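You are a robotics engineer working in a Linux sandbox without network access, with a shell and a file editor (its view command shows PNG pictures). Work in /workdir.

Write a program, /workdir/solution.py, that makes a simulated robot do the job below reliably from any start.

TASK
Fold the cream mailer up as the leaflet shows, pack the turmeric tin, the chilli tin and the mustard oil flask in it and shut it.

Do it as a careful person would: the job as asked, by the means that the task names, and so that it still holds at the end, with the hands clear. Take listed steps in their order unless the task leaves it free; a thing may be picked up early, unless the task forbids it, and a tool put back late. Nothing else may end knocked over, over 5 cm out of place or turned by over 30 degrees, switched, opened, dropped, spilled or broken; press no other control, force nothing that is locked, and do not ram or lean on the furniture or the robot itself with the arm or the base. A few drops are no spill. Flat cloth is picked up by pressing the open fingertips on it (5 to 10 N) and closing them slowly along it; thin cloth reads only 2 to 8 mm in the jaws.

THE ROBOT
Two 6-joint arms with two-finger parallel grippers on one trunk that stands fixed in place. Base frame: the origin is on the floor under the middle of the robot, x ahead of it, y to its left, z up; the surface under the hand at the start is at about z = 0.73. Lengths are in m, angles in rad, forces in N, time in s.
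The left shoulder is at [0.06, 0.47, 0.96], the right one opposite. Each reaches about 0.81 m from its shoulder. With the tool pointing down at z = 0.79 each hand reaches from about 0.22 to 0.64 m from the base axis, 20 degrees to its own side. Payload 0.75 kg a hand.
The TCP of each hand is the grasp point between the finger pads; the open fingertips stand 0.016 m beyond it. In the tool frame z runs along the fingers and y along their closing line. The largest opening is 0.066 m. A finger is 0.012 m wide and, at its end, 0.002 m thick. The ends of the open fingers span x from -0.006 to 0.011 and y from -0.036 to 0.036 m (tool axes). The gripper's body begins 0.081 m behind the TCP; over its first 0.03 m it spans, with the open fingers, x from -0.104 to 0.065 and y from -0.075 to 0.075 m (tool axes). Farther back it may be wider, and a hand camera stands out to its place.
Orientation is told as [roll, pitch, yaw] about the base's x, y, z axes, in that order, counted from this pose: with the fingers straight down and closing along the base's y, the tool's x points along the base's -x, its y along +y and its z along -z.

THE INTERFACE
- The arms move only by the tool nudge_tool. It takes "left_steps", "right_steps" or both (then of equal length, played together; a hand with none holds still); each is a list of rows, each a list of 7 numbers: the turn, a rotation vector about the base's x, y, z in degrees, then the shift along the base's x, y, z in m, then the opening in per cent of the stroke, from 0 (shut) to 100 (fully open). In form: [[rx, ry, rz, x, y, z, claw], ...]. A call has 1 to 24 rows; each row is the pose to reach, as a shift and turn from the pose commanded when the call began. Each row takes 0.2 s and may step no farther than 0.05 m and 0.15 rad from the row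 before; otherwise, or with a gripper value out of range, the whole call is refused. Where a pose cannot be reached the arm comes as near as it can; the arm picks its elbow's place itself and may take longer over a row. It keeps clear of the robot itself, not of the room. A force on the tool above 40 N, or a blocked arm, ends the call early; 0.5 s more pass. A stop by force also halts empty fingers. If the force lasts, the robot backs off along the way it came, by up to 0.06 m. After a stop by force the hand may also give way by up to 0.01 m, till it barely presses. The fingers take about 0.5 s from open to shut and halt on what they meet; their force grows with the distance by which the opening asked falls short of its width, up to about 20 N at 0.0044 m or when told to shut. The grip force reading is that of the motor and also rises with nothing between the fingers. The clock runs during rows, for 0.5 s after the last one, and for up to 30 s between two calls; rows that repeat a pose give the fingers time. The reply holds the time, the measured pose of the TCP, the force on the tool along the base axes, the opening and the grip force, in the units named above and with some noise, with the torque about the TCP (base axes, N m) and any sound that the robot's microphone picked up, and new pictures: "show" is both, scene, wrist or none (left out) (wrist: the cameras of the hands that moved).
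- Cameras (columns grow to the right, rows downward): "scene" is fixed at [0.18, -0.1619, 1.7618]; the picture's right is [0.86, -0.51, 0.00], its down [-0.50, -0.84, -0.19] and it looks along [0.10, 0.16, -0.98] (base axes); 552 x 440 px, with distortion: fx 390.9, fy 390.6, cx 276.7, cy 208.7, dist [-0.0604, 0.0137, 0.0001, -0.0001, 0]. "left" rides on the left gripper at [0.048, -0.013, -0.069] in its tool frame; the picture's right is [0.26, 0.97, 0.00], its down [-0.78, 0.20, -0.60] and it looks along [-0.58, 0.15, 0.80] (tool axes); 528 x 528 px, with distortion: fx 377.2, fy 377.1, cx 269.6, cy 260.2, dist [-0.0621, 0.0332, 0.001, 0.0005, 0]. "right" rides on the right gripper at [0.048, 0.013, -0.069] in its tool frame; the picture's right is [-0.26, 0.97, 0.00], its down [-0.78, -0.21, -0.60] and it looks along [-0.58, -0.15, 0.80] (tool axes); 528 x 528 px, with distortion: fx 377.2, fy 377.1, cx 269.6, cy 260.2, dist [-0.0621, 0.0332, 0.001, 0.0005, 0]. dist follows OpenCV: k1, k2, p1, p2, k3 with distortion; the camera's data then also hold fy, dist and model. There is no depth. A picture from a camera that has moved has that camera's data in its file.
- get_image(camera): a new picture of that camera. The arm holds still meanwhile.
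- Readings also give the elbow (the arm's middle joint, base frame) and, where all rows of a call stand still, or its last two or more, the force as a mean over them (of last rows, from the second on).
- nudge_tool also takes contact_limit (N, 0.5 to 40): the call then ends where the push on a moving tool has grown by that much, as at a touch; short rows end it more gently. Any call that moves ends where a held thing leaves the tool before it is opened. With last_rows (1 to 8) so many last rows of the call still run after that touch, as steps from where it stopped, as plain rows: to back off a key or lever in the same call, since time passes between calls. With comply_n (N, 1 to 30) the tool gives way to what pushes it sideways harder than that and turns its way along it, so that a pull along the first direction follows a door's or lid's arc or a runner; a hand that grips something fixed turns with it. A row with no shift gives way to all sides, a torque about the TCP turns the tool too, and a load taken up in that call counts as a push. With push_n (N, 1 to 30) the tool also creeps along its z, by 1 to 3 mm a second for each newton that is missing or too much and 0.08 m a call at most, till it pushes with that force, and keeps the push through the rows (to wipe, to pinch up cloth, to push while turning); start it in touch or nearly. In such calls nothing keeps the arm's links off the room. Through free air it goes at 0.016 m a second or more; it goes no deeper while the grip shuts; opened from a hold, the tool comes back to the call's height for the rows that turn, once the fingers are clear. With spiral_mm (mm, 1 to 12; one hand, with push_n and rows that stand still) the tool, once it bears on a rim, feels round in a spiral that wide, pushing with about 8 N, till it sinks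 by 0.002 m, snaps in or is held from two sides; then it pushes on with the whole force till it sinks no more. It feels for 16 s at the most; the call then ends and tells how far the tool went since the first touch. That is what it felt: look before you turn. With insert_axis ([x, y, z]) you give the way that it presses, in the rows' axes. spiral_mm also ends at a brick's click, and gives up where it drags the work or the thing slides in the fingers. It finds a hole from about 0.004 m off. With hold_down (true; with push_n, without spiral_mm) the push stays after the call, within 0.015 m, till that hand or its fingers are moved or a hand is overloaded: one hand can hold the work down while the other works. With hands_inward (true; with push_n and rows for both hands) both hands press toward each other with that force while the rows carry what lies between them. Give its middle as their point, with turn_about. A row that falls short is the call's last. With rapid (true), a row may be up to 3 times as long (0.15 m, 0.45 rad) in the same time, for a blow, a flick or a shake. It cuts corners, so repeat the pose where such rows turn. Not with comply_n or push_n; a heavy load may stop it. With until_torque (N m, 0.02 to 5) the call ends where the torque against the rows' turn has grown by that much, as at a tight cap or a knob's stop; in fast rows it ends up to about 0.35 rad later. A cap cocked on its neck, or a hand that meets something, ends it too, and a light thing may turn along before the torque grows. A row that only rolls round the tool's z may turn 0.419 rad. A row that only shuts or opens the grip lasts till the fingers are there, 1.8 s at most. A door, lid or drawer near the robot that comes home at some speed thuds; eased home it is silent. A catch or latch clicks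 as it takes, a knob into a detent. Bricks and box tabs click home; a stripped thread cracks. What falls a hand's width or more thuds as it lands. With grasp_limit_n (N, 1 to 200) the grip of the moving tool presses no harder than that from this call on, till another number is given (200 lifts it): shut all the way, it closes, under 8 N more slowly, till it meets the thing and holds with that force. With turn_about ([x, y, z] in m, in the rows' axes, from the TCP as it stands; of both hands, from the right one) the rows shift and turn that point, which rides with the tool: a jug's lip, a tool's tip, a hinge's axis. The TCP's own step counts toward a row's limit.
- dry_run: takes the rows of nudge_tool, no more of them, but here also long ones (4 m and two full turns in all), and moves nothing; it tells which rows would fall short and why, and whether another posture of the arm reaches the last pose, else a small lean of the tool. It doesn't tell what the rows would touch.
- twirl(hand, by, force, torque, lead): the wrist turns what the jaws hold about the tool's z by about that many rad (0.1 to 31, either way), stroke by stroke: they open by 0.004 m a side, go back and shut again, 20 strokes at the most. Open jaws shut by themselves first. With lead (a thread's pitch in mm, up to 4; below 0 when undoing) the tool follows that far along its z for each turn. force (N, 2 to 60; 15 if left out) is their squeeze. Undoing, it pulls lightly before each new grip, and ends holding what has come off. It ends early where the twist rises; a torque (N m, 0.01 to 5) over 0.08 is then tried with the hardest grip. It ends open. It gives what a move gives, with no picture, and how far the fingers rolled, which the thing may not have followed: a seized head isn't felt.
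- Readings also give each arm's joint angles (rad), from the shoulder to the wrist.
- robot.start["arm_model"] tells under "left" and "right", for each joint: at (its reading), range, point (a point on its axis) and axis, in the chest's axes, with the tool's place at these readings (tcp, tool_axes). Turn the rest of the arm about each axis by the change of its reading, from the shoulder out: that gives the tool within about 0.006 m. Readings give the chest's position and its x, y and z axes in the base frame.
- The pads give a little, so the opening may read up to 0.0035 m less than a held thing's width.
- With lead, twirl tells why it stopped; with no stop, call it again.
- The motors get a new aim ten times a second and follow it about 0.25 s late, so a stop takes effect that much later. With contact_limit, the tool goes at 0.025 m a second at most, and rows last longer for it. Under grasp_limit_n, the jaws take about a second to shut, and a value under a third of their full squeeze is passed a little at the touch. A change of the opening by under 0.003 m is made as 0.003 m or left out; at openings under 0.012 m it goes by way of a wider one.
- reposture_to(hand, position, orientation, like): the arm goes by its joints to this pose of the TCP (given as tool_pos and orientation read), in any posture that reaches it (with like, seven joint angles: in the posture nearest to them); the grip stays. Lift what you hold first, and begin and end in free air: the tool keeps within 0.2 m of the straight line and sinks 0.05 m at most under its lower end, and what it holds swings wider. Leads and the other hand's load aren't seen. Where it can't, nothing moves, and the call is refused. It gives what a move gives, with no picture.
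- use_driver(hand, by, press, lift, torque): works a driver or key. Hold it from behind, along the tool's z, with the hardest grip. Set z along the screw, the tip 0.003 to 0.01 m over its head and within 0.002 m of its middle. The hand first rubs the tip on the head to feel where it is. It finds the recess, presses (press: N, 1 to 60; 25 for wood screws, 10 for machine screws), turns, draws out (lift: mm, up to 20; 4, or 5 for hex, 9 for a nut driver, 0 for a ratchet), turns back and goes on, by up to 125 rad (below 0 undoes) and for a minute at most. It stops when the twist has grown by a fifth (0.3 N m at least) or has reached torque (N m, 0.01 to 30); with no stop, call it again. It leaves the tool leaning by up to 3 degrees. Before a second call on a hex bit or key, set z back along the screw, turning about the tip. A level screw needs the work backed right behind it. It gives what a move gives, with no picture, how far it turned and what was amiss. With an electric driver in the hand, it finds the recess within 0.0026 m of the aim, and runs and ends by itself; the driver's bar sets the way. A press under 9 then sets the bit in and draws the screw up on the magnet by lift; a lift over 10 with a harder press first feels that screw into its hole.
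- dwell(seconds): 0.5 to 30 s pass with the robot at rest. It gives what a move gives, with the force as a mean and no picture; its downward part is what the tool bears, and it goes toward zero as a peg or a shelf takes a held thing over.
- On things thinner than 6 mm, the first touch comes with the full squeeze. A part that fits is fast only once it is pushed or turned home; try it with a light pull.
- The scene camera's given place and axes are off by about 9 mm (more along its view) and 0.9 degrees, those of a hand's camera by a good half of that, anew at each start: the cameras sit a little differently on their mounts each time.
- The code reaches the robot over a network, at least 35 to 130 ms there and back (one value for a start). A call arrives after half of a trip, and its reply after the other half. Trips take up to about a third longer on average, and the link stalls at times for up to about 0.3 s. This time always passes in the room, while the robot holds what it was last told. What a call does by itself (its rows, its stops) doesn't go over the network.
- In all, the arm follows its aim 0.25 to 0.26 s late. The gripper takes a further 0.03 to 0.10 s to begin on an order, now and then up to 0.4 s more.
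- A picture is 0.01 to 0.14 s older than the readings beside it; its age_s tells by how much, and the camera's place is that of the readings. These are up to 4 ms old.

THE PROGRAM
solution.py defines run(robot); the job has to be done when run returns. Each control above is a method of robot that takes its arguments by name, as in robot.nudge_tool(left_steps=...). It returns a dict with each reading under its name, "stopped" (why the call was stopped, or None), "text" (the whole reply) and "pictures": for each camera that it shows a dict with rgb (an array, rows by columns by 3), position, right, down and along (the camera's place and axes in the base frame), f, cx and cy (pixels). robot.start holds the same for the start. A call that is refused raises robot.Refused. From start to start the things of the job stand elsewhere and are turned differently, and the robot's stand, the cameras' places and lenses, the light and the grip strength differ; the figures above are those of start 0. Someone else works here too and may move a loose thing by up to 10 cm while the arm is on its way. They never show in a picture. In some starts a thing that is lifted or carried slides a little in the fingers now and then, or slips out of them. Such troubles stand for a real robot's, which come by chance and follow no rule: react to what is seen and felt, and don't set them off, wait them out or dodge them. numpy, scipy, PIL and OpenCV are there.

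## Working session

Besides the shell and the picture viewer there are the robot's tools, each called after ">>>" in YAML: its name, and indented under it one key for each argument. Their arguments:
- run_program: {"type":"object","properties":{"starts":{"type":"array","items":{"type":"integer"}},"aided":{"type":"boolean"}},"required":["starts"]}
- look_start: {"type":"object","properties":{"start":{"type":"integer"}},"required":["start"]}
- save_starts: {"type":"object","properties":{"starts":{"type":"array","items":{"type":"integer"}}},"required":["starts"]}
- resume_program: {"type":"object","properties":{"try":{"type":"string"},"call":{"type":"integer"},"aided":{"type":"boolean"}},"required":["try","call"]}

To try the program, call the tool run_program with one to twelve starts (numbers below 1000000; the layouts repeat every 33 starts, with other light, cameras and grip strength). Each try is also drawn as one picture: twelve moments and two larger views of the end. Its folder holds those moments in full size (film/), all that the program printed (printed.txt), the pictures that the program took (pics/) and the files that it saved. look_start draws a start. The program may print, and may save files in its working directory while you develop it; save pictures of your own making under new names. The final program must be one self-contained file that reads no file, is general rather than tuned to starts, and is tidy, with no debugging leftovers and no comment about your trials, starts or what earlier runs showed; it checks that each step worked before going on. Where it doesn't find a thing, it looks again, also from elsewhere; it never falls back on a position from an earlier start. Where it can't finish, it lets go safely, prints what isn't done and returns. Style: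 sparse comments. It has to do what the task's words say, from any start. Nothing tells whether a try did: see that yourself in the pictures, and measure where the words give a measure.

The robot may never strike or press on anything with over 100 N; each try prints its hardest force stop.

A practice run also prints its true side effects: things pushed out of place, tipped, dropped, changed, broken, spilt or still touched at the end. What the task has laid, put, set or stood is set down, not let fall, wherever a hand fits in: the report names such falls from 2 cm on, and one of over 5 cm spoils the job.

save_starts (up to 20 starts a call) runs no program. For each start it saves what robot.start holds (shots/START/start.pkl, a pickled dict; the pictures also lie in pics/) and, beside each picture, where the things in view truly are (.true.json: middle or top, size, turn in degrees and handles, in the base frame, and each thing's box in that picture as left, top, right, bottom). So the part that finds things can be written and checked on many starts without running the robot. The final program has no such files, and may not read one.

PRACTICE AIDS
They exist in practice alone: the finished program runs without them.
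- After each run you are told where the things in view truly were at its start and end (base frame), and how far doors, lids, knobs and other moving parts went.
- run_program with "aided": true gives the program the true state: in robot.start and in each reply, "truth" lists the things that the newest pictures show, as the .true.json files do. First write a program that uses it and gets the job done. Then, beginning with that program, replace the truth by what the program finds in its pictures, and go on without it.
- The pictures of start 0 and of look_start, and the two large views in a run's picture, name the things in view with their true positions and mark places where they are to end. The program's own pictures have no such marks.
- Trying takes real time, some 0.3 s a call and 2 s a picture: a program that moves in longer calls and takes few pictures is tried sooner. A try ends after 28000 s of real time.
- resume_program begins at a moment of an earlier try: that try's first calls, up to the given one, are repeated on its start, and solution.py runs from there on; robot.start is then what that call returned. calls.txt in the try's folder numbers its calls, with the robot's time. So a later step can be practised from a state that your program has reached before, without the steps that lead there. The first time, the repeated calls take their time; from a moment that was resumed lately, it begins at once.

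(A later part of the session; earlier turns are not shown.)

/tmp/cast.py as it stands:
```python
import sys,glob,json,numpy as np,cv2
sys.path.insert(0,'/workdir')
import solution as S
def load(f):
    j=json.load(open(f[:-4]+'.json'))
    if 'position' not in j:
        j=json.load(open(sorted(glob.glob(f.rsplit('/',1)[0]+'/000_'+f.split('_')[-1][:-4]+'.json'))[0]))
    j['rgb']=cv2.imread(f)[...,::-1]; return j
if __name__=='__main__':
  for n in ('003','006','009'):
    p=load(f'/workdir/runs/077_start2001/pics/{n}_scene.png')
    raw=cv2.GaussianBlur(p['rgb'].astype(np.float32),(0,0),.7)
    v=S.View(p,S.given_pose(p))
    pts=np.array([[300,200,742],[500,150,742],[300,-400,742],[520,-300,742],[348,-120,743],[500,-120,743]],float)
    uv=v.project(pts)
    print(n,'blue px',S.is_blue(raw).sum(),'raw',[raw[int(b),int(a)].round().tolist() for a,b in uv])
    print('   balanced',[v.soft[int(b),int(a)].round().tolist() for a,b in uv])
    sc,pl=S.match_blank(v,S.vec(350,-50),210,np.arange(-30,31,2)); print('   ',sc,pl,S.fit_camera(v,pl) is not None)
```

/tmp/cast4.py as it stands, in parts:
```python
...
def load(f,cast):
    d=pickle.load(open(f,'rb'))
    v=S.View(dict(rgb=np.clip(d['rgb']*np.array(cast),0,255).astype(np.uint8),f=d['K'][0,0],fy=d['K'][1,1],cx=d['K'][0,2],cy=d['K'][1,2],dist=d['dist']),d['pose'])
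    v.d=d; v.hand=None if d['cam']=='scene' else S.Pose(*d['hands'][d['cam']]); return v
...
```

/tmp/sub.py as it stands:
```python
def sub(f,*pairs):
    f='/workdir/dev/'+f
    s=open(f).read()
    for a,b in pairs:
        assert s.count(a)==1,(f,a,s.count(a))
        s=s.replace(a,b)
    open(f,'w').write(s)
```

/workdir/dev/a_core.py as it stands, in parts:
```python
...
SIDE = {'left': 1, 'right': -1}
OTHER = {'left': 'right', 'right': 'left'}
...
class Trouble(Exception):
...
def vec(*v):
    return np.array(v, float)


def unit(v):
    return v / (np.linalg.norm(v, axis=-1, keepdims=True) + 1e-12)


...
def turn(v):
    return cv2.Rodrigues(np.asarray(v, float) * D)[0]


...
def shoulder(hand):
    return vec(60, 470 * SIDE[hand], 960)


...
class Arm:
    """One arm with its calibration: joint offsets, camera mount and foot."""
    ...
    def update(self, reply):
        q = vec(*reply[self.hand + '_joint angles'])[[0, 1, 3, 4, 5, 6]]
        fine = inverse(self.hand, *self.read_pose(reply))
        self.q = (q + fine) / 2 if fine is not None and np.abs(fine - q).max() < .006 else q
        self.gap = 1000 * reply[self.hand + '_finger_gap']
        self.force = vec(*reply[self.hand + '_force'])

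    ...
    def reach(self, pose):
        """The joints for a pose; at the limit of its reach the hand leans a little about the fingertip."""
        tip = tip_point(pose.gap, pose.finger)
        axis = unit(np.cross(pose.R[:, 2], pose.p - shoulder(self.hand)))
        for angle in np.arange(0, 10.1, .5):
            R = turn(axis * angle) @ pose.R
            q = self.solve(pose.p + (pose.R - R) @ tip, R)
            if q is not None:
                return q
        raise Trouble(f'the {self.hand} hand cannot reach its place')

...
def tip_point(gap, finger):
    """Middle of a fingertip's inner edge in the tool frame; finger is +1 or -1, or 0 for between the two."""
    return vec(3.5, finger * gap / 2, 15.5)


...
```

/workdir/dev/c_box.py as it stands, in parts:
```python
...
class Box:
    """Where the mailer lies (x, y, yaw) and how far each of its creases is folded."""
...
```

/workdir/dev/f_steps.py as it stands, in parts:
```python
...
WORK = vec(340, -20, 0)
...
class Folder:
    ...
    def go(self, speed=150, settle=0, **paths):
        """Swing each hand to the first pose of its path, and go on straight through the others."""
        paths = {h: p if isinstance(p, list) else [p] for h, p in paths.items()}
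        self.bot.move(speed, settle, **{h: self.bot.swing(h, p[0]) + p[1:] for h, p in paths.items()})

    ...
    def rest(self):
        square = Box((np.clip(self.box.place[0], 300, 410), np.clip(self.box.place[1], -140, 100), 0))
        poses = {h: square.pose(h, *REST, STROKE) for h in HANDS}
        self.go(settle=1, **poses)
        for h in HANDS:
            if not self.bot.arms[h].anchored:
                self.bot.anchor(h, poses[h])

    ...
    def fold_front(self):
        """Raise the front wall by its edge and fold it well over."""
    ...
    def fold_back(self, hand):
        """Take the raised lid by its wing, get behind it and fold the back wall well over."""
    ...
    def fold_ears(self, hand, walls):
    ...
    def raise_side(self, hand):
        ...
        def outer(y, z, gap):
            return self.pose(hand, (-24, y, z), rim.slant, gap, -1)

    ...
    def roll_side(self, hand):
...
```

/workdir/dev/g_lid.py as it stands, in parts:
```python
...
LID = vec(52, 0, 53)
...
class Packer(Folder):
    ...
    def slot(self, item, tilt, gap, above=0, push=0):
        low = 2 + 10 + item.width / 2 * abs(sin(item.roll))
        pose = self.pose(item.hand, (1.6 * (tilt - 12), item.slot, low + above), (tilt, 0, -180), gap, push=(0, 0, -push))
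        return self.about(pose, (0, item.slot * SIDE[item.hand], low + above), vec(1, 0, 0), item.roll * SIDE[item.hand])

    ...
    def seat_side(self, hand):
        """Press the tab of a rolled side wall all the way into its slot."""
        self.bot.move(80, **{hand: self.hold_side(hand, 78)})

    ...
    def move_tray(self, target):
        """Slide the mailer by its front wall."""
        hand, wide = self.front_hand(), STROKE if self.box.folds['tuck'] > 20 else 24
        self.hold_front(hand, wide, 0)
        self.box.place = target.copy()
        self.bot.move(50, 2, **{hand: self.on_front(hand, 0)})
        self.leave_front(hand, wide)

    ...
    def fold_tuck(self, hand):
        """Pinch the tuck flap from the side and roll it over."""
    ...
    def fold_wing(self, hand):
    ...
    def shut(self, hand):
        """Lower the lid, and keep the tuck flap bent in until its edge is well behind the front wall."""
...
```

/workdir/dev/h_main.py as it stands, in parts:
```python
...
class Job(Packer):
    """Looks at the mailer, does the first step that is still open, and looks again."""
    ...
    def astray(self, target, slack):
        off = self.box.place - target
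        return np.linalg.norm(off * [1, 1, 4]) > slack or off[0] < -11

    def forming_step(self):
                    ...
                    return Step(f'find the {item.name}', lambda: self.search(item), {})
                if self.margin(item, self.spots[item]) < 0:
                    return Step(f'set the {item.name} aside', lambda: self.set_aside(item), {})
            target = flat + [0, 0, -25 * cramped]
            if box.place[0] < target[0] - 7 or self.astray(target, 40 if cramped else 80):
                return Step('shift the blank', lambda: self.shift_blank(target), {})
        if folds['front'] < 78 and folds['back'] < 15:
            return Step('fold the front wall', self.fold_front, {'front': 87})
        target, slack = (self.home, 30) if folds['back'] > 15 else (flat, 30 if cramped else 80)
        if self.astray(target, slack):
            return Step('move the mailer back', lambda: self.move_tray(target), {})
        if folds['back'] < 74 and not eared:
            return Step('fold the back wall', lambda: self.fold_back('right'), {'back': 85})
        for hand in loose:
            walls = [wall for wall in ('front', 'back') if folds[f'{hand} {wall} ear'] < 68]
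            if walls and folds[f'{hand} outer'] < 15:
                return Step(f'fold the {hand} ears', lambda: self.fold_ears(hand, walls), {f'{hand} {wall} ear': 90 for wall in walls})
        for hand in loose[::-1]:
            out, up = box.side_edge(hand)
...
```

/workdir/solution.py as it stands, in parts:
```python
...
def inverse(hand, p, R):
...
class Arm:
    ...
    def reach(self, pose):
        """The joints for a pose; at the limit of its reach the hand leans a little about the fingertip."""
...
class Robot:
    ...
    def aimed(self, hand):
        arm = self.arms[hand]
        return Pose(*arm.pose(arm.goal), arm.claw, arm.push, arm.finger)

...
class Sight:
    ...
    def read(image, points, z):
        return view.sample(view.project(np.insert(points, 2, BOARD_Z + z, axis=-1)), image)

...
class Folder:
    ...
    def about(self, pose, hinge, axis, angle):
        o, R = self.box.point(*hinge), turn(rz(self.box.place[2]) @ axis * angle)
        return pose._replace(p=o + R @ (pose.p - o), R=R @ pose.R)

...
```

```bash
cd /workdir && cat /tmp/r73b.py | head -60; grep -n "class Box" -A70 solution.py | head -130; grep -n "^class Robot" -A45 solution.py
```

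```text
import sys,pickle; sys.path.insert(0,'/tmp')
from cast import *
np.set_printoptions(linewidth=200,suppress=True,precision=2)
def replay(R,n,lo=0,hi=45):
    st=pickle.load(open(f'/workdir/shots/{n}/start.pkl','rb'))
    class Fake:
        start=st; pic=None
        def get_image(s,camera): return {'pictures':{camera:s.pic}}
    fk=Fake(); bot=S.Robot(fk)
    fs=[f for f in sorted(glob.glob(R+'/pics/*.png')) if lo<int(f.split('/')[-1][:3])<hi]
    shots=[]; place=None
    for f in fs:
        cam=f.split('_')[-1][:-4]; fk.pic=load(f)
        if cam=='scene':
            if place is not None: break
            sc=bot.look('scene'); s_,place=S.match_blank(sc,S.vec(350,-50),210,np.arange(-30,31,2)); continue
        arm=bot.arms[cam]; c,Rc=S.given_pose(fk.pic); Rr=Rc@arm.mount[1].T; arm.q=S.inverse(cam,c-Rr@arm.mount[0],Rr)
        v=bot.look(cam); r=S.locate_camera(v,place,45)
        if r: shots.append((cam,v,*r))
    pl,mis=S.fit_arms(bot,shots,place)
    return bot,shots,place,pl,mis
if __name__=='__main__':
  for lo,hi in ((0,43),(43,84),(84,130)):
    bot,shots,place,pl,mis=replay('/workdir/runs/085_start4973',4973,lo,hi)
    print(place,pl,mis); 
    for h in S.HANDS: print(h,bot.arms[h].cal)
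681:class Box:
682-    """Where the mailer lies (x, y, yaw) and how far each of its creases is folded."""
683-
684-    def __init__(self, place):
685-        self.place = vec(*place)
686-        self.folds = dict.fromkeys(PANELS, 0.)
687-        self.locked = set()
688-
689-    def frames(self):
690-        found = {'board': (vec(*self.place[:2], BOARD_Z), rz(self.place[2]))}
691-        for name, fold in self.folds.items():
692-            parent, pivot, axis, _ = PANELS[name]
693-            (p, R), o, T = found[parent], vec(*pivot, 1), rx(fold * axis[0]) if axis[0] else ry(fold * axis[1])
694-            found[name] = p + R @ (o - T @ o), R @ T
695-        return {name: found[name] for name in PANELS}
696-
697-    def side_stands(self, hand):
698-        return self.folds[f'{hand} outer'] > 77 and self.folds[f'{hand} top'] + self.folds[f'{hand} inner'] > 155
699-
700-    def side_edge(self, hand):
701-        """How far out from its crease, and how high, the free edge of a side wall is."""
702-        angles = np.cumsum([self.folds[f'{hand} {part}'] for part in ('outer', 'top', 'inner')])
703-        return cos(angles) @ [52, 5, 50.4], sin(angles) @ [52, 5, 50.4]
704-
705-    def point(self, x, y, z):
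706-        return rz(self.place[2]) @ vec(x, y, z) + [*self.place[:2], BOARD_Z]
707-
708-    def local(self, hand, p):
709-        return (p - self.point(0, 0, 0)) @ rz(self.place[2]) * [1, SIDE[hand], 1]
710-
711-    def pose(self, hand, tip, slant, gap=0., finger=0, push=(0, 0, 0)):
712-        """A hand's pose in the mailer's frame, told as for the left hand; the right hand's is its mirror image.
713-
714-        slant is how far the fingers point off the vertical toward x and toward y, and their spin.
715-        """
716-        s, R = SIDE[hand], rz(self.place[2])
717-        mirror = vec(1, s, 1)
718-        axes = lean(np.arctan2(slant[1] * s, slant[0]) / D, np.hypot(slant[0], slant[1]), slant[2] * s)
719-        return at(self.point(*(mirror * tip)), R @ axes, gap, finger * s, R @ (mirror * push))
720-
721-
722-# ---------------------------------------------------------------- seeing the mailer
723-
724-HINGES = list(PANELS)[1:]
725-WAYS = 12
726-
727-
728-def panel_edges():
729-    """Points along the panels' edges, with their panel, direction and outward way, and each panel's bounding lines."""
730-    def on_hinge(name, point):
731-        _, pivot, axis, _ = PANELS[name]
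732-        return abs((point - pivot) @ np.abs(axis[1::-1])) < 2.2
733-
734-    rows, bounds = [], np.zeros((len(PANELS), 10, 3))
735-    for k, (name, panel) in enumerate(PANELS.items()):
736-        corners = vec(*panel.outline)
737-        for i, (a, b) in enumerate(zip(corners, np.roll(corners, -1, 0))):
738-            length, t = np.linalg.norm(b - a), unit(b - a)
739-            out = vec(t[1], -t[0]) * np.sign(vec(t[1], -t[0]) @ (a - corners.mean(0)))
740-            bounds[k, i] = *out, -out @ a
741-            if not any(p.parent == name and on_hinge(n, a) and on_hinge(n, b) for n, p in PANELS.items()):
742-                crease = k > 0 and on_hinge(name, a) and on_hinge(name, b)
743-                count = max(1, round(length / 5))
744-                rows += [(k, crease, *(a + t * length * (j + .5) / count), 1, *t, 0, *out, 0) for j in range(count)]
745-    rows = np.array(rows)
746-    return rows[:, 0].astype(int), rows[:, 1] > 0, rows[:, 2:].reshape(-1, 3, 3), bounds
747-
748-
749-EDGE_PANEL, EDGE_IS_CREASE, EDGE_AXES, BOUNDS = panel_edges()
750-CORNERS = np.array([[(*panel.outline[min(i, len(panel.outline) - 1)], 1) for i in range(10)] for panel in PANELS.values()])
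751-
433:class Robot:
434-    def __init__(self, robot):
435-        self.robot = robot
436-        self.arms = {h: Arm(h, robot.start) for h in HANDS}
437-        self.scene_pose = given_pose(robot.start['pictures']['scene'])
438-        self.reply = robot.start
439-        self.heard = ''
440-
441-    def call(self, control, **arguments):
442-        try:
443-            self.take(getattr(self.robot, control)(**arguments))
444-        except self.robot.Refused as refusal:
445-            for arm in self.arms.values():
446-                arm.stand()
447-            raise Trouble(f'the robot refused a move: {refusal}')
448-
449-    def take(self, reply):
450-        self.reply = reply
451-        for arm in self.arms.values():
452-            arm.update(reply)
453-        self.heard += ' '.join(line for line in reply['text'].split('\n') if line.startswith('heard'))
454-
455-    def aimed(self, hand):
456-        arm = self.arms[hand]
457-        return Pose(*arm.pose(arm.goal), arm.claw, arm.push, arm.finger)
458-
459-    def anchor(self, hand, pose):
460-        """Move by the joints to an absolute pose, which makes the commanded pose known."""
461-        arm = self.arms[hand]
462-        q = arm.reach(pose)
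463-        arm.goal, arm.push = arm.q, np.zeros(3)
464-        drive = arm.drive(q)
465-        p, R = forward(hand, drive)
466-        self.call('reposture_to', hand=hand, position=(p / 1000).tolist(), like=np.insert(drive, 2, 0).tolist(),
467-                  orientation=Rotation.from_matrix(R @ DOWN).as_euler('xyz').tolist())
468-        arm.command, arm.anchored = Pose(p, R, arm.claw), True
469-
470-    def swing(self, hand, pose):
471-        """The way to a pose by the joints, which takes the wrist round on the side that is free."""
472-        arm = self.arms[hand]
473-        q = arm.reach(pose)
474-        n = int(np.ceil(np.abs(q - arm.goal).max() / .5 + .01))
475-        start = self.aimed(hand)
476-        return [between(start, pose, u)._replace(R=arm.pose(arm.goal + (q - arm.goal) * u)[1])
477-                for u in np.arange(1, n + 1) / n]
478-
```

```bash
cd /workdir && cat > /tmp/reach.py <<'EOF'
import os; os.environ['OMP_NUM_THREADS']='1'; os.environ['OPENBLAS_NUM_THREADS']='1'
import sys,pickle,glob,copy,traceback; sys.path.insert(0,'/workdir')
import numpy as np, solution as S
from collections import Counter
from multiprocessing import Pool
st=pickle.load(open(sorted(glob.glob('/workdir/shots/*/start.pkl'))[0],'rb'))
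class Fake: start=st
class Bot(S.Robot):
    def play(s,orders,holding):
        for a in s.arms.values(): a.q=a.goal; a.gap=max(a.claw,0)
    def wait(s,t): pass
    def anchor(s,h,p): s.arms[h].anchored=True
def make(place,rng,folds):
    bot=Bot(Fake())
    for a in bot.arms.values(): a.cal=rng.normal(size=17)*S.ARM_SPREAD*np.r_[[1]*6,[1]*6,.7,.7,.7,1,1]
    box=S.Box(place); box.folds.update(folds)
    job=S.Job(bot,box,None,700); job.tip=lambda h:S.vec(0,0,50 if sys._getframe(1).f_code.co_name=='hold_side' else 20)
    job.rest(); return job
wall={f'{h} {p}':89.7 for h in S.HANDS for p in ('outer','top','inner','front ear','back ear')}; wall.update(front=88.5,back=89)
def one(seed):
    rng=np.random.default_rng(seed)
    while True:
        off=rng.uniform(-1,1,3)*[24,24,6]
        if np.linalg.norm(off*[1,1,4])<24 and off[0]>-11: break
    out={}
    for name,folds,act in (('tuck',{'lid':rng.uniform(-8,10)},lambda j:j.fold_tuck('right')),('rwing',{'tuck':78,'lid':rng.uniform(-8,10)},lambda j:j.fold_wing('right')),
                     ('lwing',{'tuck':78,'lid':rng.uniform(-8,10)},lambda j:j.fold_wing('left')),('shut',{'tuck':rng.uniform(60,85),'lid':rng.uniform(-8,10)},lambda j:j.shut('left')),
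                     ('move',{},lambda j:j.move_tray(S.WORK))):
        try:
            j=make(S.WORK+off,np.random.default_rng(seed+10**6),{**wall,**folds}); act(j); out[name]=None
        except S.Trouble as t:
            tb=traceback.extract_tb(sys.exc_info()[2]); out[name]=[f.lineno for f in tb if 'solution' in f.filename][0],str(t)[4:9],round(folds.get('lid',0),1)
    return off,out
if __name__=='__main__':
    with Pool(2) as p: res=p.map(one,range(int(sys.argv[1])))
    for name in res[0][1]:
        bad=[(o,r[name]) for o,r in res if r[name]]
        print(name,len(bad),Counter(b[1][:2] for b in bad))
        for o,r in bad[:14]: print('   ',o.round(1),r)
EOF
time python3 /tmp/reach.py 400
```

```text
tuck 37 Counter({(1492, 'right'): 37})
    [-4.4  0.9 -4.6] (1492, 'right', 6.7)
    [-10.6  -1.9  -4.5] (1492, 'right', 1.4)
    [ 2.7  5.2 -5.4] (1492, 'right', 0.6)
    [ 9.3  6.8 -4.5] (1492, 'right', -6.0)
    [-7.  13.7 -4.2] (1492, 'right', 1.8)
    [-1.3  8.5 -5.5] (1492, 'right', -7.1)
    [ 0.1  1.9 -4.4] (1492, 'right', -2.5)
    [-9.2 18.2 -3.1] (1492, 'right', -4.2)
    [-0.2 12.5 -4.3] (1492, 'right', 2.9)
    [ 9.1  7.8 -4.5] (1492, 'right', -4.9)
    [ 3.1 18.6 -2.3] (1492, 'right', 9.5)
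    [ 0.3 -5.  -3.5] (1492, 'right', 7.9)
    [ 7.6 12.8 -4.7] (1492, 'right', 6.4)
    [-7.3 -8.1 -4.1] (1492, 'right', 9.8)
rwing 0 Counter()
lwing 0 Counter()
shut 0 Counter()
move 0 Counter()
real	0m48.253s
user	1m32.690s
sys	0m0.191s
```

```bash
cd /workdir && sed -n 1492p solution.py && cat > /tmp/reach2.py <<'EOF'
exec(open('/tmp/reach.py').read().split("def one")[0])
np.set_printoptions(suppress=True,precision=2,linewidth=200)
print(S.Q_LOW,S.Q_HIGH)
for yaw in (4,0,-3,-6):
    j=make(S.WORK+[0,0,yaw],np.random.default_rng(0),wall)
    for a in j.bot.arms.values(): a.cal[:]=0
    print('yaw',yaw)
    for fold in (0,60,100,120,130,138):
        pose=j.about(j.pose('right',S.LID+(0,52,118),(0,-60,90),0),S.LID+100*S.UP,S.ACROSS,-fold)
        print('  ',fold,S.inverse('right',pose.p,pose.R))
EOF
python3 /tmp/reach2.py
```

```text
        bot.move(100, **{hand: [grip(a, 0) for a in np.linspace(rest, 138, 10)[1:]]})
[-3.05 -1.81  0.04 -3.05 -1.83 -3.05] [3.05 1.22 3.1  3.05 2.19 3.05]
yaw 4
   0 [0.55 0.42 1.84 1.4  0.89 1.07]
   60 [ 0.71  0.39  2.23  2.52  0.86 -0.8 ]
   100 [ 0.73  0.65  2.23  2.75  1.41 -1.62]
   120 [ 0.71  0.8   2.13  2.68  1.64 -1.94]
   130 [ 0.68  0.86  2.07  2.63  1.72 -2.09]
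   138 [ 0.66  0.91  2.01  2.57  1.77 -2.21]
yaw 0
   0 [0.56 0.38 1.91 1.48 0.83 1.04]
   60 [ 0.75  0.37  2.27  2.67  0.85 -0.88]
   100 [ 0.78  0.64  2.26  2.87  1.43 -1.66]
   120 [ 0.75  0.79  2.17  2.79  1.66 -1.97]
   130 [ 0.72  0.86  2.11  2.73  1.74 -2.13]
   138 [ 0.7   0.9   2.06  2.66  1.79 -2.25]
yaw -3
   0 [0.58 0.35 1.96 1.54 0.78 1.02]
   60 [ 0.78  0.35  2.3   2.79  0.85 -0.94]
   100 [ 0.82  0.63  2.28  2.96  1.44 -1.68]
   120 [ 0.78  0.79  2.2   2.88  1.67 -1.99]
   130 [ 0.76  0.85  2.14  2.81  1.76 -2.15]
   138 [ 0.73  0.9   2.09  2.74  1.81 -2.27]
yaw -6
   0 [0.59 0.33 2.01 1.6  0.73 0.99]
   60 [ 0.82  0.34  2.32  2.91  0.85 -1.  ]
   100 [ 0.86  0.63  2.3   3.06  1.45 -1.7 ]
   120 [ 0.82  0.78  2.22  2.97  1.69 -2.01]
   130 [ 0.79  0.85  2.16  2.89  1.77 -2.17]
   138 [ 0.76  0.89  2.11  2.82  1.83 -2.29]
```

```bash
cd /workdir && sed -n 200,300p dev/f_steps.py; cat /tmp/sub.py; cat dev/clean.sh; grep -n "^ITEMS\|^FLASK\|^Item\|^Spot\|Item(" solution.py
```

```text
            bot.move(90, **{hand: on})
            bot.wait(2)
            bot.move(120, **{hand: off})
        self.go(200, **{hand: self.pose(hand, (0, 170, 140), (0, -25, -90 if wall == 'back' else 90), STROKE),
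                        other: self.on_base(other)(110)})

    def raise_side(self, hand):
        bot, other = self.bot, OTHER[hand]
        out, up = self.box.side_edge(hand)
        rest = np.arctan2(up, out) / D
        rim = Rim(vec(-24, 91, 0), vec(0, 1, 0), np.hypot(out, up), (0, -2, -180), -1, 1)
        held = self.on_base(other)
        self.go(200, **{hand: [self.on_rim(hand, rim, rest, lip, 7) for lip in (up - 110, -40)], other: self.hold_base(other)})
        if rest < 5:
            self.bite(hand, rim, held, 5, 6, 28)
            self.let_go(hand, rim, held, 28)
        self.bite(hand, rim, held, 2.5, 11, 74, rest)

        def outer(y, z, gap):
            return self.pose(hand, (-24, y, z), rim.slant, gap, -1)

        def on_crease(fold):
            return outer(92.5 + 52 * cos(fold), 52 * sin(fold) - 1, 4)

        bot.move(90, **{hand: [outer(121, 72, 22), outer(119, 47, 17)]})
        bot.move(40, 1, **{hand: on_crease(65)})
        bot.move(70, **{hand: [on_crease(a) for a in (45, 25, 8)]})
        bot.move(110, **{hand: [on_crease(25), on_crease(42), outer(152, 60, 30), outer(160, 110, 40)]})
        bot.move(150, **{hand: outer(190, 150, STROKE), other: held(110)})

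    def roll_side(self, hand):
        bot, other = self.bot, OTHER[hand]

        def inner(y, z, gap=STROKE, lean=-8, push=0):
            return self.pose(hand, (-22, y, z), (-2, lean, -180), gap, 1, (0, 0, -push))

        self.go(200, **{hand: [inner(186, 115), inner(184, 55)], other: self.hold_base(other)})
        bot.move(110, **{hand: [inner(145, 60), inner(110, 72), inner(90, 78)]})
        bot.move(80, **{hand: [inner(72, 76), inner(56, 66), inner(47, 54, 60), inner(46, 40, 49, -7, 2)]})
        bot.move(60, **{hand: [inner(52, 25, 41, -4, 3), inner(61, 14, 32, -2, 3)]})
        bot.move(40, 1, **{hand: inner(68, 8, 25, 0, 2)})
        bot.move(30, 2, **{hand: inner(88.5, 8, 0, 0)})
        for push in (18, 24, 27, 30, 30, 30):
            if 'click' not in bot.heard:
                bot.move(30, 4, **{hand: inner(88.5, 7, 0, 0, push)})
        bot.move(60, **{hand: [inner(88.5, 8, 0, 0), inner(76, 9, 25, 0), inner(76, 9, 25, 0)]})
        bot.move(150, **{hand: inner(76, 110, 25, 0), other: self.on_base(other)(110)})
def sub(f,*pairs):
    f='/workdir/dev/'+f
    s=open(f).read()
    for a,b in pairs:
        assert s.count(a)==1,(f,a,s.count(a))
        s=s.replace(a,b)
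    open(f,'w').write(s)
cd /workdir; cat dev/a_core.py dev/b_cal.py dev/c_box.py dev/d_see.py dev/e_items.py dev/f_steps.py dev/g_lid.py dev/h_main.py > solution.py; python3 -m py_compile solution.py
981:Item = namedtuple('Item', 'name hand width height slot roll')
982:TURMERIC = Item('turmeric tin', 'left', 41, 26, 50, 12)
983:CHILLI = Item('chilli tin', 'left', 41, 26, -53, -14)
984:FLASK = Item('mustard oil flask', 'right', 34, 21, 0, 0)
985:ITEMS = TURMERIC, CHILLI, FLASK
986:Spot = namedtuple('Spot', 'centre yaw')
```

```bash
cd /workdir && python3 - <<'EOF'
exec(open('/tmp/sub.py').read())
sub('g_lid.py',("""        bot, other = self.bot, OTHER[hand]

        def grip(fold, gap, back=0):
            pose = self.pose(hand, LID + (0, 52 + back, 118 + .58 * back), (0, -60, 90), gap)
""","""        bot, other = self.bot, OTHER[hand]
        # On a tray that is turned toward the arm, a flatter hand keeps the forearm off its stop.
        flatter = max(1.4 * SIDE[hand] * self.box.place[2], 0)

        def grip(fold, gap, back=0):
            pose = self.pose(hand, LID + (0, 52 + back, 118 + .58 * back), (0, -60 - flatter, 90), gap)
"""))
EOF
sh dev/clean.sh; python3 /tmp/reach.py 800
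cat > /tmp/reach3.py <<'EOF'
exec(open('/tmp/reach.py').read().split("def one")[0])
def draw(rng,slack):
    while True:
        off=rng.uniform(-1,1,3)*[slack,slack,slack/4]
        if np.linalg.norm(off*[1,1,4])<slack and off[0]>-11: return off
up={'front':87,'back':85}
def slots(j):
    for it in S.ITEMS:
        for tilt in (12,16):
            j.go(**{it.hand:[j.pose(it.hand,(-15,160,76),(tilt,0,-180)),j.slot(it,tilt,0,62),j.slot(it,tilt,0,0,3),j.slot(it,tilt,45,90),j.pose(it.hand,(-25,190,150),(tilt,-10,-180),45)]})
def one(seed):
    rng=np.random.default_rng(seed); out={}
    home=S.vec(S.WORK[0],rng.uniform(*YR),0)
    a=home+draw(rng,30); b=home+draw(rng,80); w=S.WORK+draw(rng,24)
    for name,place,folds,act in [('front',b,{},lambda j:j.fold_front()),('back',b,{'front':87},lambda j:j.fold_back('right')),('move',b,{'front':87},lambda j:j.move_tray(home)),('slots',w,wall,slots)]+[
        x for h in S.HANDS for x in ((h+' ears',a,up,lambda j,h=h:j.fold_ears(h,['front','back'])),(h+' raise',a,up,lambda j,h=h:j.raise_side(h)),(h+' roll',a,up,lambda j,h=h:j.roll_side(h)),(h+' seat',a,up,lambda j,h=h:j.seat_side(h)))]:
        try:
            j=make(place,np.random.default_rng(seed+10**6),folds); act(j); out[name]=None
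        except S.Trouble as t:
            tb=traceback.extract_tb(sys.exc_info()[2]); out[name]=[f.lineno for f in tb if 'solution' in f.filename][0],str(t)[4:9],place.round(1).tolist()
    return out
YR=(-75,35)
if __name__=='__main__':
    with Pool(2) as p: res=p.map(one,range(int(sys.argv[1])))
    for name in res[0]:
        bad=[r[name] for r in res if r[name]]
        print(name,len(bad),Counter(b[:2] for b in bad))
        for r in bad[:10]: print('   ',r)
EOF
python3 - <<'EOF'
import glob,json,numpy as np
seen={}
for f in glob.glob('/workdir/shots/*/pics/*scene*.true.json'):
    n=int(f.split('/')[3]); j=json.load(open(f))
    seen[n%33]=j
print(len(seen)); print(json.dumps(seen[0])[:900])
EOF
```

```text
tuck 0 Counter()
rwing 0 Counter()
lwing 0 Counter()
shut 0 Counter()
move 0 Counter()
33
{"time_s": 0.0, "things": [{"name": "cream mailer", "centre": [0.348, -0.02, 0.743], "size": [0.181, 0.102, 0.002], "yaw": -90.0, "tilt": 0, "foot_top_z": [0.742, 0.744], "box": [219, 175, 310, 243]}, {"name": "turmeric tin", "centre": [0.337, 0.279, 0.755], "size": [0.041, 0.041, 0.026], "yaw": 24.0, "tilt": 0, "foot_top_z": [0.742, 0.768], "box": [125, 245, 147, 266]}, {"name": "cream mailer inside", "top": [0.352, -0.02, 0.744], "size": [0.142, 0.076], "yaw": -90.0}, {"name": "chilli tin", "centre": [0.468, 0.283, 0.755], "size": [0.041, 0.041, 0.026], "yaw": 62.0, "tilt": 0, "foot_top_z": [0.742, 0.768], "box": [109, 196, 130, 213]}, {"name": "mustard oil flask", "centre": [0.382, -0.343, 0.752], "size": [0.066, 0.034, 0.021], "yaw": 34.0, "tilt": 0, "foot_top_z": [0.742, 0.763], "box": [390, 148, 404, 162]}, {"name": "cream mailer left inner wall", "centre": [0.348, 0.153, 0.743], "
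```

```bash
cd /workdir && python3 - <<'EOF'
import glob,json,numpy as np
seen={}
for f in glob.glob('/workdir/shots/*/pics/*scene*.true.json'):
    n=int(f.split('/')[3]); j=json.load(open(f))
    t=[t for t in j['things'] if t['name']=='cream mailer'][0]
    seen[n%33]=(*t['centre'][:2],t['yaw']+90)
a=np.array(list(seen.values())); print(a.min(0),a.max(0)); print(np.round(a[np.argsort(a[:,1])],3).tolist())
EOF
time python3 /tmp/reach3.py 300
```

```text
[ 0.248 -0.12   0.   ] [ 0.398 -0.02   0.   ]
[[0.348, -0.12, 0.0], [0.398, -0.12, 0.0], [0.398, -0.12, 0.0], [0.348, -0.12, 0.0], [0.348, -0.12, 0.0], [0.348, -0.07, 0.0], [0.348, -0.07, 0.0], [0.298, -0.07, 0.0], [0.298, -0.07, 0.0], [0.348, -0.07, 0.0], [0.348, -0.07, 0.0], [0.298, -0.07, 0.0], [0.351, -0.048, 0.0], [0.348, -0.02, 0.0], [0.398, -0.02, 0.0], [0.348, -0.02, 0.0], [0.348, -0.02, 0.0], [0.348, -0.02, 0.0], [0.348, -0.02, 0.0], [0.398, -0.02, 0.0], [0.348, -0.02, 0.0], [0.398, -0.02, 0.0], [0.348, -0.02, 0.0], [0.348, -0.02, 0.0], [0.348, -0.02, 0.0], [0.298, -0.02, 0.0], [0.398, -0.02, 0.0], [0.398, -0.02, 0.0], [0.348, -0.02, 0.0], [0.248, -0.02, 0.0], [0.348, -0.02, 0.0], [0.348, -0.02, 0.0], [0.348, -0.02, 0.0]]
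front 0 Counter()
back 35 Counter({(1203, 'right'): 35})
    (1203, 'right', [406.0, 54.0, 2.2])
    (1203, 'right', [342.8, -41.1, 12.6])
    (1203, 'right', [335.6, 52.7, 4.3])
    (1203, 'right', [341.1, -46.2, 18.5])
    (1203, 'right', [337.5, -28.4, 15.2])
    (1203, 'right', [341.6, 32.7, 11.8])
    (1203, 'right', [352.8, 66.4, 4.2])
    (1203, 'right', [348.0, 67.7, -4.1])
    (1203, 'right', [370.9, 60.2, 0.5])
    (1203, 'right', [337.9, 33.9, 13.9])
move 0 Counter()
slots 0 Counter()
left ears 0 Counter()
left raise 0 Counter()
left roll 0 Counter()
left seat 0 Counter()
right ears 0 Counter()
right raise 0 Counter()
right roll 0 Counter()
right seat 0 Counter()
real	1m49.682s
user	3m30.087s
sys	0m0.149s
```

```bash
cd /workdir && python3 - <<'EOF'
exec(open('/tmp/sub.py').read())
sub('h_main.py',("""        target, slack = (self.home, 30) if folds['back'] > 15 else (flat, 30 if cramped else 80)
        if self.astray(target, slack):
""","""        target = self.home if folds['back'] > 15 else flat
        if self.astray(target, 30 if cramped or folds['back'] > 15 or self.tries['fold the back wall'] else 80):
"""))
EOF
sh dev/clean.sh; python3 dev/unused.py; sed -i 's/^YR=.*/YR=(-125,-15)/' /tmp/reach3.py; sed -i "s/('back',b,{'front':87},lambda j:j.fold_back('right')),/('back',b,{'front':87},lambda j:j.fold_back('right')),('back30',a,{'front':87},lambda j:j.fold_back('right')),/" /tmp/reach3.py; time python3 /tmp/reach3.py 400; diff dev/good_095.py solution.py
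```

```text
lines 1738 longest 141
front 0 Counter()
back 19 Counter({(1203, 'right'): 15, (1199, 'left '): 4})
    (1203, 'right', [341.1, -96.2, 18.5])
    (1203, 'right', [341.6, -17.3, 11.8])
    (1203, 'right', [337.9, -16.1, 13.9])
    (1203, 'right', [340.8, 24.3, 7.5])
    (1203, 'right', [330.0, -29.8, 16.4])
    (1203, 'right', [342.3, 47.3, 4.7])
    (1199, 'left ', [366.2, -171.7, 1.0])
    (1203, 'right', [339.8, -49.3, 14.9])
    (1203, 'right', [340.6, -6.1, 13.0])
    (1203, 'right', [342.0, -40.0, 12.4])
back30 0 Counter()
move 0 Counter()
slots 0 Counter()
left ears 0 Counter()
left raise 0 Counter()
left roll 0 Counter()
left seat 0 Counter()
right ears 0 Counter()
right raise 0 Counter()
right roll 22 Counter({(1282, 'right'): 22})
    (1282, 'right', [362.3, -140.0, 2.3])
    (1282, 'right', [347.8, -142.8, 4.2])
    (1282, 'right', [330.6, -105.3, 5.8])
    (1282, 'right', [351.2, -110.5, 4.9])
    (1282, 'right', [339.6, -124.3, -1.7])
    (1282, 'right', [345.0, -100.2, 3.3])
    (1282, 'right', [336.8, -124.5, 2.3])
    (1282, 'right', [348.2, -122.0, 3.0])
    (1282, 'right', [336.8, -106.4, 5.7])
    (1282, 'right', [361.5, -120.1, 3.3])
right seat 0 Counter()
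1482a1483,1484
>         # On a tray that is turned toward the arm, a flatter hand keeps the forearm off its stop.
>         flatter = max(1.4 * SIDE[hand] * self.box.place[2], 0)
1485c1487
<             pose = self.pose(hand, LID + (0, 52 + back, 118 + .58 * back), (0, -60, 90), gap)
---
>             pose = self.pose(hand, LID + (0, 52 + back, 118 + .58 * back), (0, -60 - flatter, 90), gap)
1666,1667c1668,1669
<         target, slack = (self.home, 30) if folds['back'] > 15 else (flat, 30 if cramped else 80)
<         if self.astray(target, slack):
---
>         target = self.home if folds['back'] > 15 else flat
>         if self.astray(target, 30 if cramped or folds['back'] > 15 or self.tries['fold the back wall'] else 80):
real	2m40.205s
user	5m3.058s
sys	0m0.281s
```

```bash
cd /workdir && sed -n '1199p;1203p;1282p' solution.py && cat > /tmp/reach2.py <<'EOF'
exec(open('/tmp/reach.py').read().split("def one")[0])
np.set_printoptions(suppress=True,precision=2,linewidth=200)
for place in ((340,-20,0),(340,-120,0),(340,-120,5),(360,-140,2),(340,-120,-5)):
    j=make(S.vec(*place),np.random.default_rng(0),wall)
    for a in j.bot.arms.values(): a.cal[:]=0
    print(place)
    p=j.bot.aimed('right'); print('   rest',S.inverse('right',p.p,p.R))
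    for y,z in ((186,115),(184,55),(145,60),(110,72),(46,40)):
        pose=j.pose('right',(-22,y,z),(-2,-8,-180),66,1)
        print('  ',y,z,S.inverse('right',pose.p,pose.R))
EOF
python3 /tmp/reach2.py; grep -l "cannot reach" runs/*/printed.txt | xargs grep "cannot reach" | tail -30
```

```text
            self.crease_back(hand)
        self.go(**{hand: [self.pose(hand, (60, 165, 95), (-10, -30, 100)), self.pose(hand, (186, 150, 70), side),
        self.go(200, **{hand: [inner(186, 115), inner(184, 55)], other: self.hold_base(other)})
(340, -20, 0)
   rest [0.36 0.01 2.32 1.49 0.86 0.83]
   186 115 [ 0.66  0.12  2.12  0.18  0.85 -2.6 ]
   184 55 [ 0.66  0.27  2.17  0.22  0.66 -2.65]
   145 60 [ 0.75  0.31  2.06  0.2   0.7  -2.54]
   110 72 [ 0.81  0.35  1.95  0.17  0.77 -2.45]
   46 40 [ 0.92  0.53  1.75  0.16  0.77 -2.34]
(340, -120, 0)
   rest [-0.01 -0.04  2.38  1.26  1.11  0.75]
   186 115 [ 0.37 -0.02  2.3   0.19  0.85 -2.9 ]
   184 55 [ 0.38  0.15  2.36  0.24  0.63 -2.96]
   145 60 [ 0.5   0.18  2.29  0.23  0.65 -2.83]
   110 72 [ 0.6   0.19  2.22  0.21  0.7  -2.7 ]
   46 40 [ 0.74  0.36  2.08  0.21  0.64 -2.56]
(340, -120, 5)
   rest [-0.01 -0.04  2.38  1.26  1.11  0.75]
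   186 115 [ 0.34  0.04  2.23  0.19  0.88 -3.01]
   184 55 [ 0.35  0.2   2.28  0.23  0.67 -3.06]
   145 60 [ 0.47  0.21  2.23  0.23  0.69 -2.93]
   110 72 [ 0.57  0.21  2.17  0.21  0.74 -2.82]
   46 40 [ 0.72  0.38  2.05  0.21  0.67 -2.67]
(360, -140, 2)
   rest [-0.08  0.02  2.31  1.21  1.16  0.75]
   186 115 [ 0.27  0.04  2.23  0.19  0.89 -3.02]
   184 55 [ 0.28  0.2   2.28  0.23  0.68 -3.08]
   145 60 [ 0.4   0.21  2.23  0.23  0.69 -2.95]
   110 72 [ 0.5   0.21  2.17  0.21  0.74 -2.83]
   46 40 [ 0.66  0.37  2.06  0.22  0.67 -2.69]
(340, -120, -5)
   rest [-0.01 -0.04  2.38  1.26  1.11  0.75]
   186 115 [ 0.41 -0.08  2.37  0.19  0.82 -2.77]
   184 55 [ 0.41  0.11  2.43  0.25  0.59 -2.85]
   145 60 [ 0.54  0.14  2.35  0.23  0.61 -2.71]
   110 72 [ 0.63  0.16  2.26  0.21  0.67 -2.58]
   46 40 [ 0.77  0.35  2.1   0.2   0.62 -2.45]
runs/024_start0/printed.txt:    raise Trouble(f'the {h} hand cannot reach its place')
runs/024_start0/printed.txt:<run_path>.Trouble: the right hand cannot reach its place
runs/031_start0/printed.txt:    raise Trouble(f'the {h} hand cannot reach its place')
runs/031_start0/printed.txt:<run_path>.Trouble: the right hand cannot reach its place
runs/054_start14/printed.txt:fold the back wall: the left hand cannot reach its place
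runs/054_start14/printed.txt:roll the right side: the right hand cannot reach its place
runs/054_start14/printed.txt:roll the right side: the right hand cannot reach its place
runs/054_start14/printed.txt:roll the right side: the right hand cannot reach its place
runs/054_start14/printed.txt:roll the right side: the right hand cannot reach its place
runs/054_start14/printed.txt:roll the right side: the right hand cannot reach its place
runs/095_start61222/printed.txt:fold the tuck flap: the right hand cannot reach its place
```

```bash
cd /workdir && python3 - <<'EOF'
exec(open('/tmp/sub.py').read())
sub('a_core.py',('''        """The joints for a pose; at the limit of its reach the hand leans a little about the fingertip."""
        tip = tip_point(pose.gap, pose.finger)
        axis = unit(np.cross(pose.R[:, 2], pose.p - shoulder(self.hand)))
        for angle in np.arange(0, 10.1, .5):
            R = turn(axis * angle) @ pose.R
''','''        """The joints for a pose; at the limit of its reach the hand leans, or else spins, a little about the fingertip."""
        tip, angles = tip_point(pose.gap, pose.finger), np.arange(0, 10.1, .5)
        axis = unit(np.cross(pose.R[:, 2], pose.p - shoulder(self.hand)))
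        for change in np.r_[np.outer(angles, axis), np.outer(np.outer(angles, (1, -1)), pose.R[:, 2])]:
            R = turn(change) @ pose.R
'''))
s=open('/tmp/reach.py').read()
s=s.replace("class Bot(S.Robot):","""_o=S.Arm.order
def order(s,q,pose):
    if np.abs(q-s.goal).max()>1.0: raise S.Trouble('the JUMP '+s.hand)
    return _o(s,q,pose)
S.Arm.order=order
class Bot(S.Robot):""")
open('/tmp/reach.py','w').write(s)
EOF
sh dev/clean.sh; python3 dev/unused.py; time python3 /tmp/reach3.py 500; python3 /tmp/reach.py 400
```

```text
lines 1738 longest 141
front 0 Counter()
back 25 Counter({(1203, 'right'): 20, (1199, 'left '): 5})
    (1203, 'right', [341.1, -96.2, 18.5])
    (1203, 'right', [341.6, -17.3, 11.8])
    (1203, 'right', [337.9, -16.1, 13.9])
    (1203, 'right', [340.8, 24.3, 7.5])
    (1203, 'right', [330.0, -29.8, 16.4])
    (1203, 'right', [342.3, 47.3, 4.7])
    (1199, 'left ', [366.2, -171.7, 1.0])
    (1203, 'right', [339.8, -49.3, 14.9])
    (1203, 'right', [340.6, -6.1, 13.0])
    (1203, 'right', [342.0, -40.0, 12.4])
back30 0 Counter()
move 0 Counter()
slots 0 Counter()
left ears 0 Counter()
left raise 0 Counter()
left roll 0 Counter()
left seat 0 Counter()
right ears 0 Counter()
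right raise 0 Counter()
right roll 1 Counter({(1282, 'JUMP '): 1})
    (1282, 'JUMP ', [349.7, -139.6, 5.1])
right seat 0 Counter()
tuck 0 Counter()
rwing 0 Counter()
lwing 0 Counter()
shut 0 Counter()
move 0 Counter()
real	3m31.774s
user	6m47.117s
sys	0m0.178s
```

```bash
cd /workdir && python3 - <<'EOF'
import glob,json,numpy as np
seen={}
for f in glob.glob('/workdir/shots/*/pics/*scene*.true.json'):
    n=int(f.split('/')[3]); j=json.load(open(f))
    t=[t for t in j['things'] if t['name']=='cream mailer'][0]
    seen[n%33]=tuple(t['centre'][:2])
print({k:seen[k] for k in sorted(seen)})
print([n%33 for n in (61207,61210,61213,61216,61219,61222,61225,61228,61231,61234,61237,61239)], 72600%33)
EOF
diff dev/good_095.py solution.py
```

```text
{0: (0.348, -0.02), 1: (0.348, -0.02), 2: (0.398, -0.12), 3: (0.298, -0.07), 4: (0.298, -0.07), 5: (0.348, -0.12), 6: (0.398, -0.02), 7: (0.398, -0.02), 8: (0.348, -0.07), 9: (0.348, -0.02), 10: (0.348, -0.02), 11: (0.298, -0.02), 12: (0.348, -0.02), 13: (0.348, -0.12), 14: (0.398, -0.12), 15: (0.348, -0.02), 16: (0.348, -0.02), 17: (0.348, -0.07), 18: (0.348, -0.02), 19: (0.348, -0.02), 20: (0.398, -0.02), 21: (0.348, -0.12), 22: (0.248, -0.02), 23: (0.348, -0.02), 24: (0.398, -0.02), 25: (0.348, -0.02), 26: (0.348, -0.07), 27: (0.348, -0.02), 28: (0.348, -0.07), 29: (0.298, -0.07), 30: (0.348, -0.02), 31: (0.351, -0.048), 32: (0.398, -0.02)}
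[25, 28, 31, 1, 4, 7, 10, 13, 16, 19, 22, 24] 0
181,182c181,182
<         """The joints for a pose; at the limit of its reach the hand leans a little about the fingertip."""
<         tip = tip_point(pose.gap, pose.finger)
---
>         """The joints for a pose; at the limit of its reach the hand leans, or else spins, a little about the fingertip."""
>         tip, angles = tip_point(pose.gap, pose.finger), np.arange(0, 10.1, .5)
184,185c184,185
<         for angle in np.arange(0, 10.1, .5):
<             R = turn(axis * angle) @ pose.R
---
>         for change in np.r_[np.outer(angles, axis), np.outer(np.outer(angles, (1, -1)), pose.R[:, 2])]:
>             R = turn(change) @ pose.R
1482a1483,1484
>         # On a tray that is turned toward the arm, a flatter hand keeps the forearm off its stop.
>         flatter = max(1.4 * SIDE[hand] * self.box.place[2], 0)
1485c1487
<             pose = self.pose(hand, LID + (0, 52 + back, 118 + .58 * back), (0, -60, 90), gap)
---
>             pose = self.pose(hand, LID + (0, 52 + back, 118 + .58 * back), (0, -60 - flatter, 90), gap)
1666,1667c1668,1669
<         target, slack = (self.home, 30) if folds['back'] > 15 else (flat, 30 if cramped else 80)
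<         if self.astray(target, slack):
---
>         target = self.home if folds['back'] > 15 else flat
>         if self.astray(target, 30 if cramped or folds['back'] > 15 or self.tries['fold the back wall'] else 80):
```

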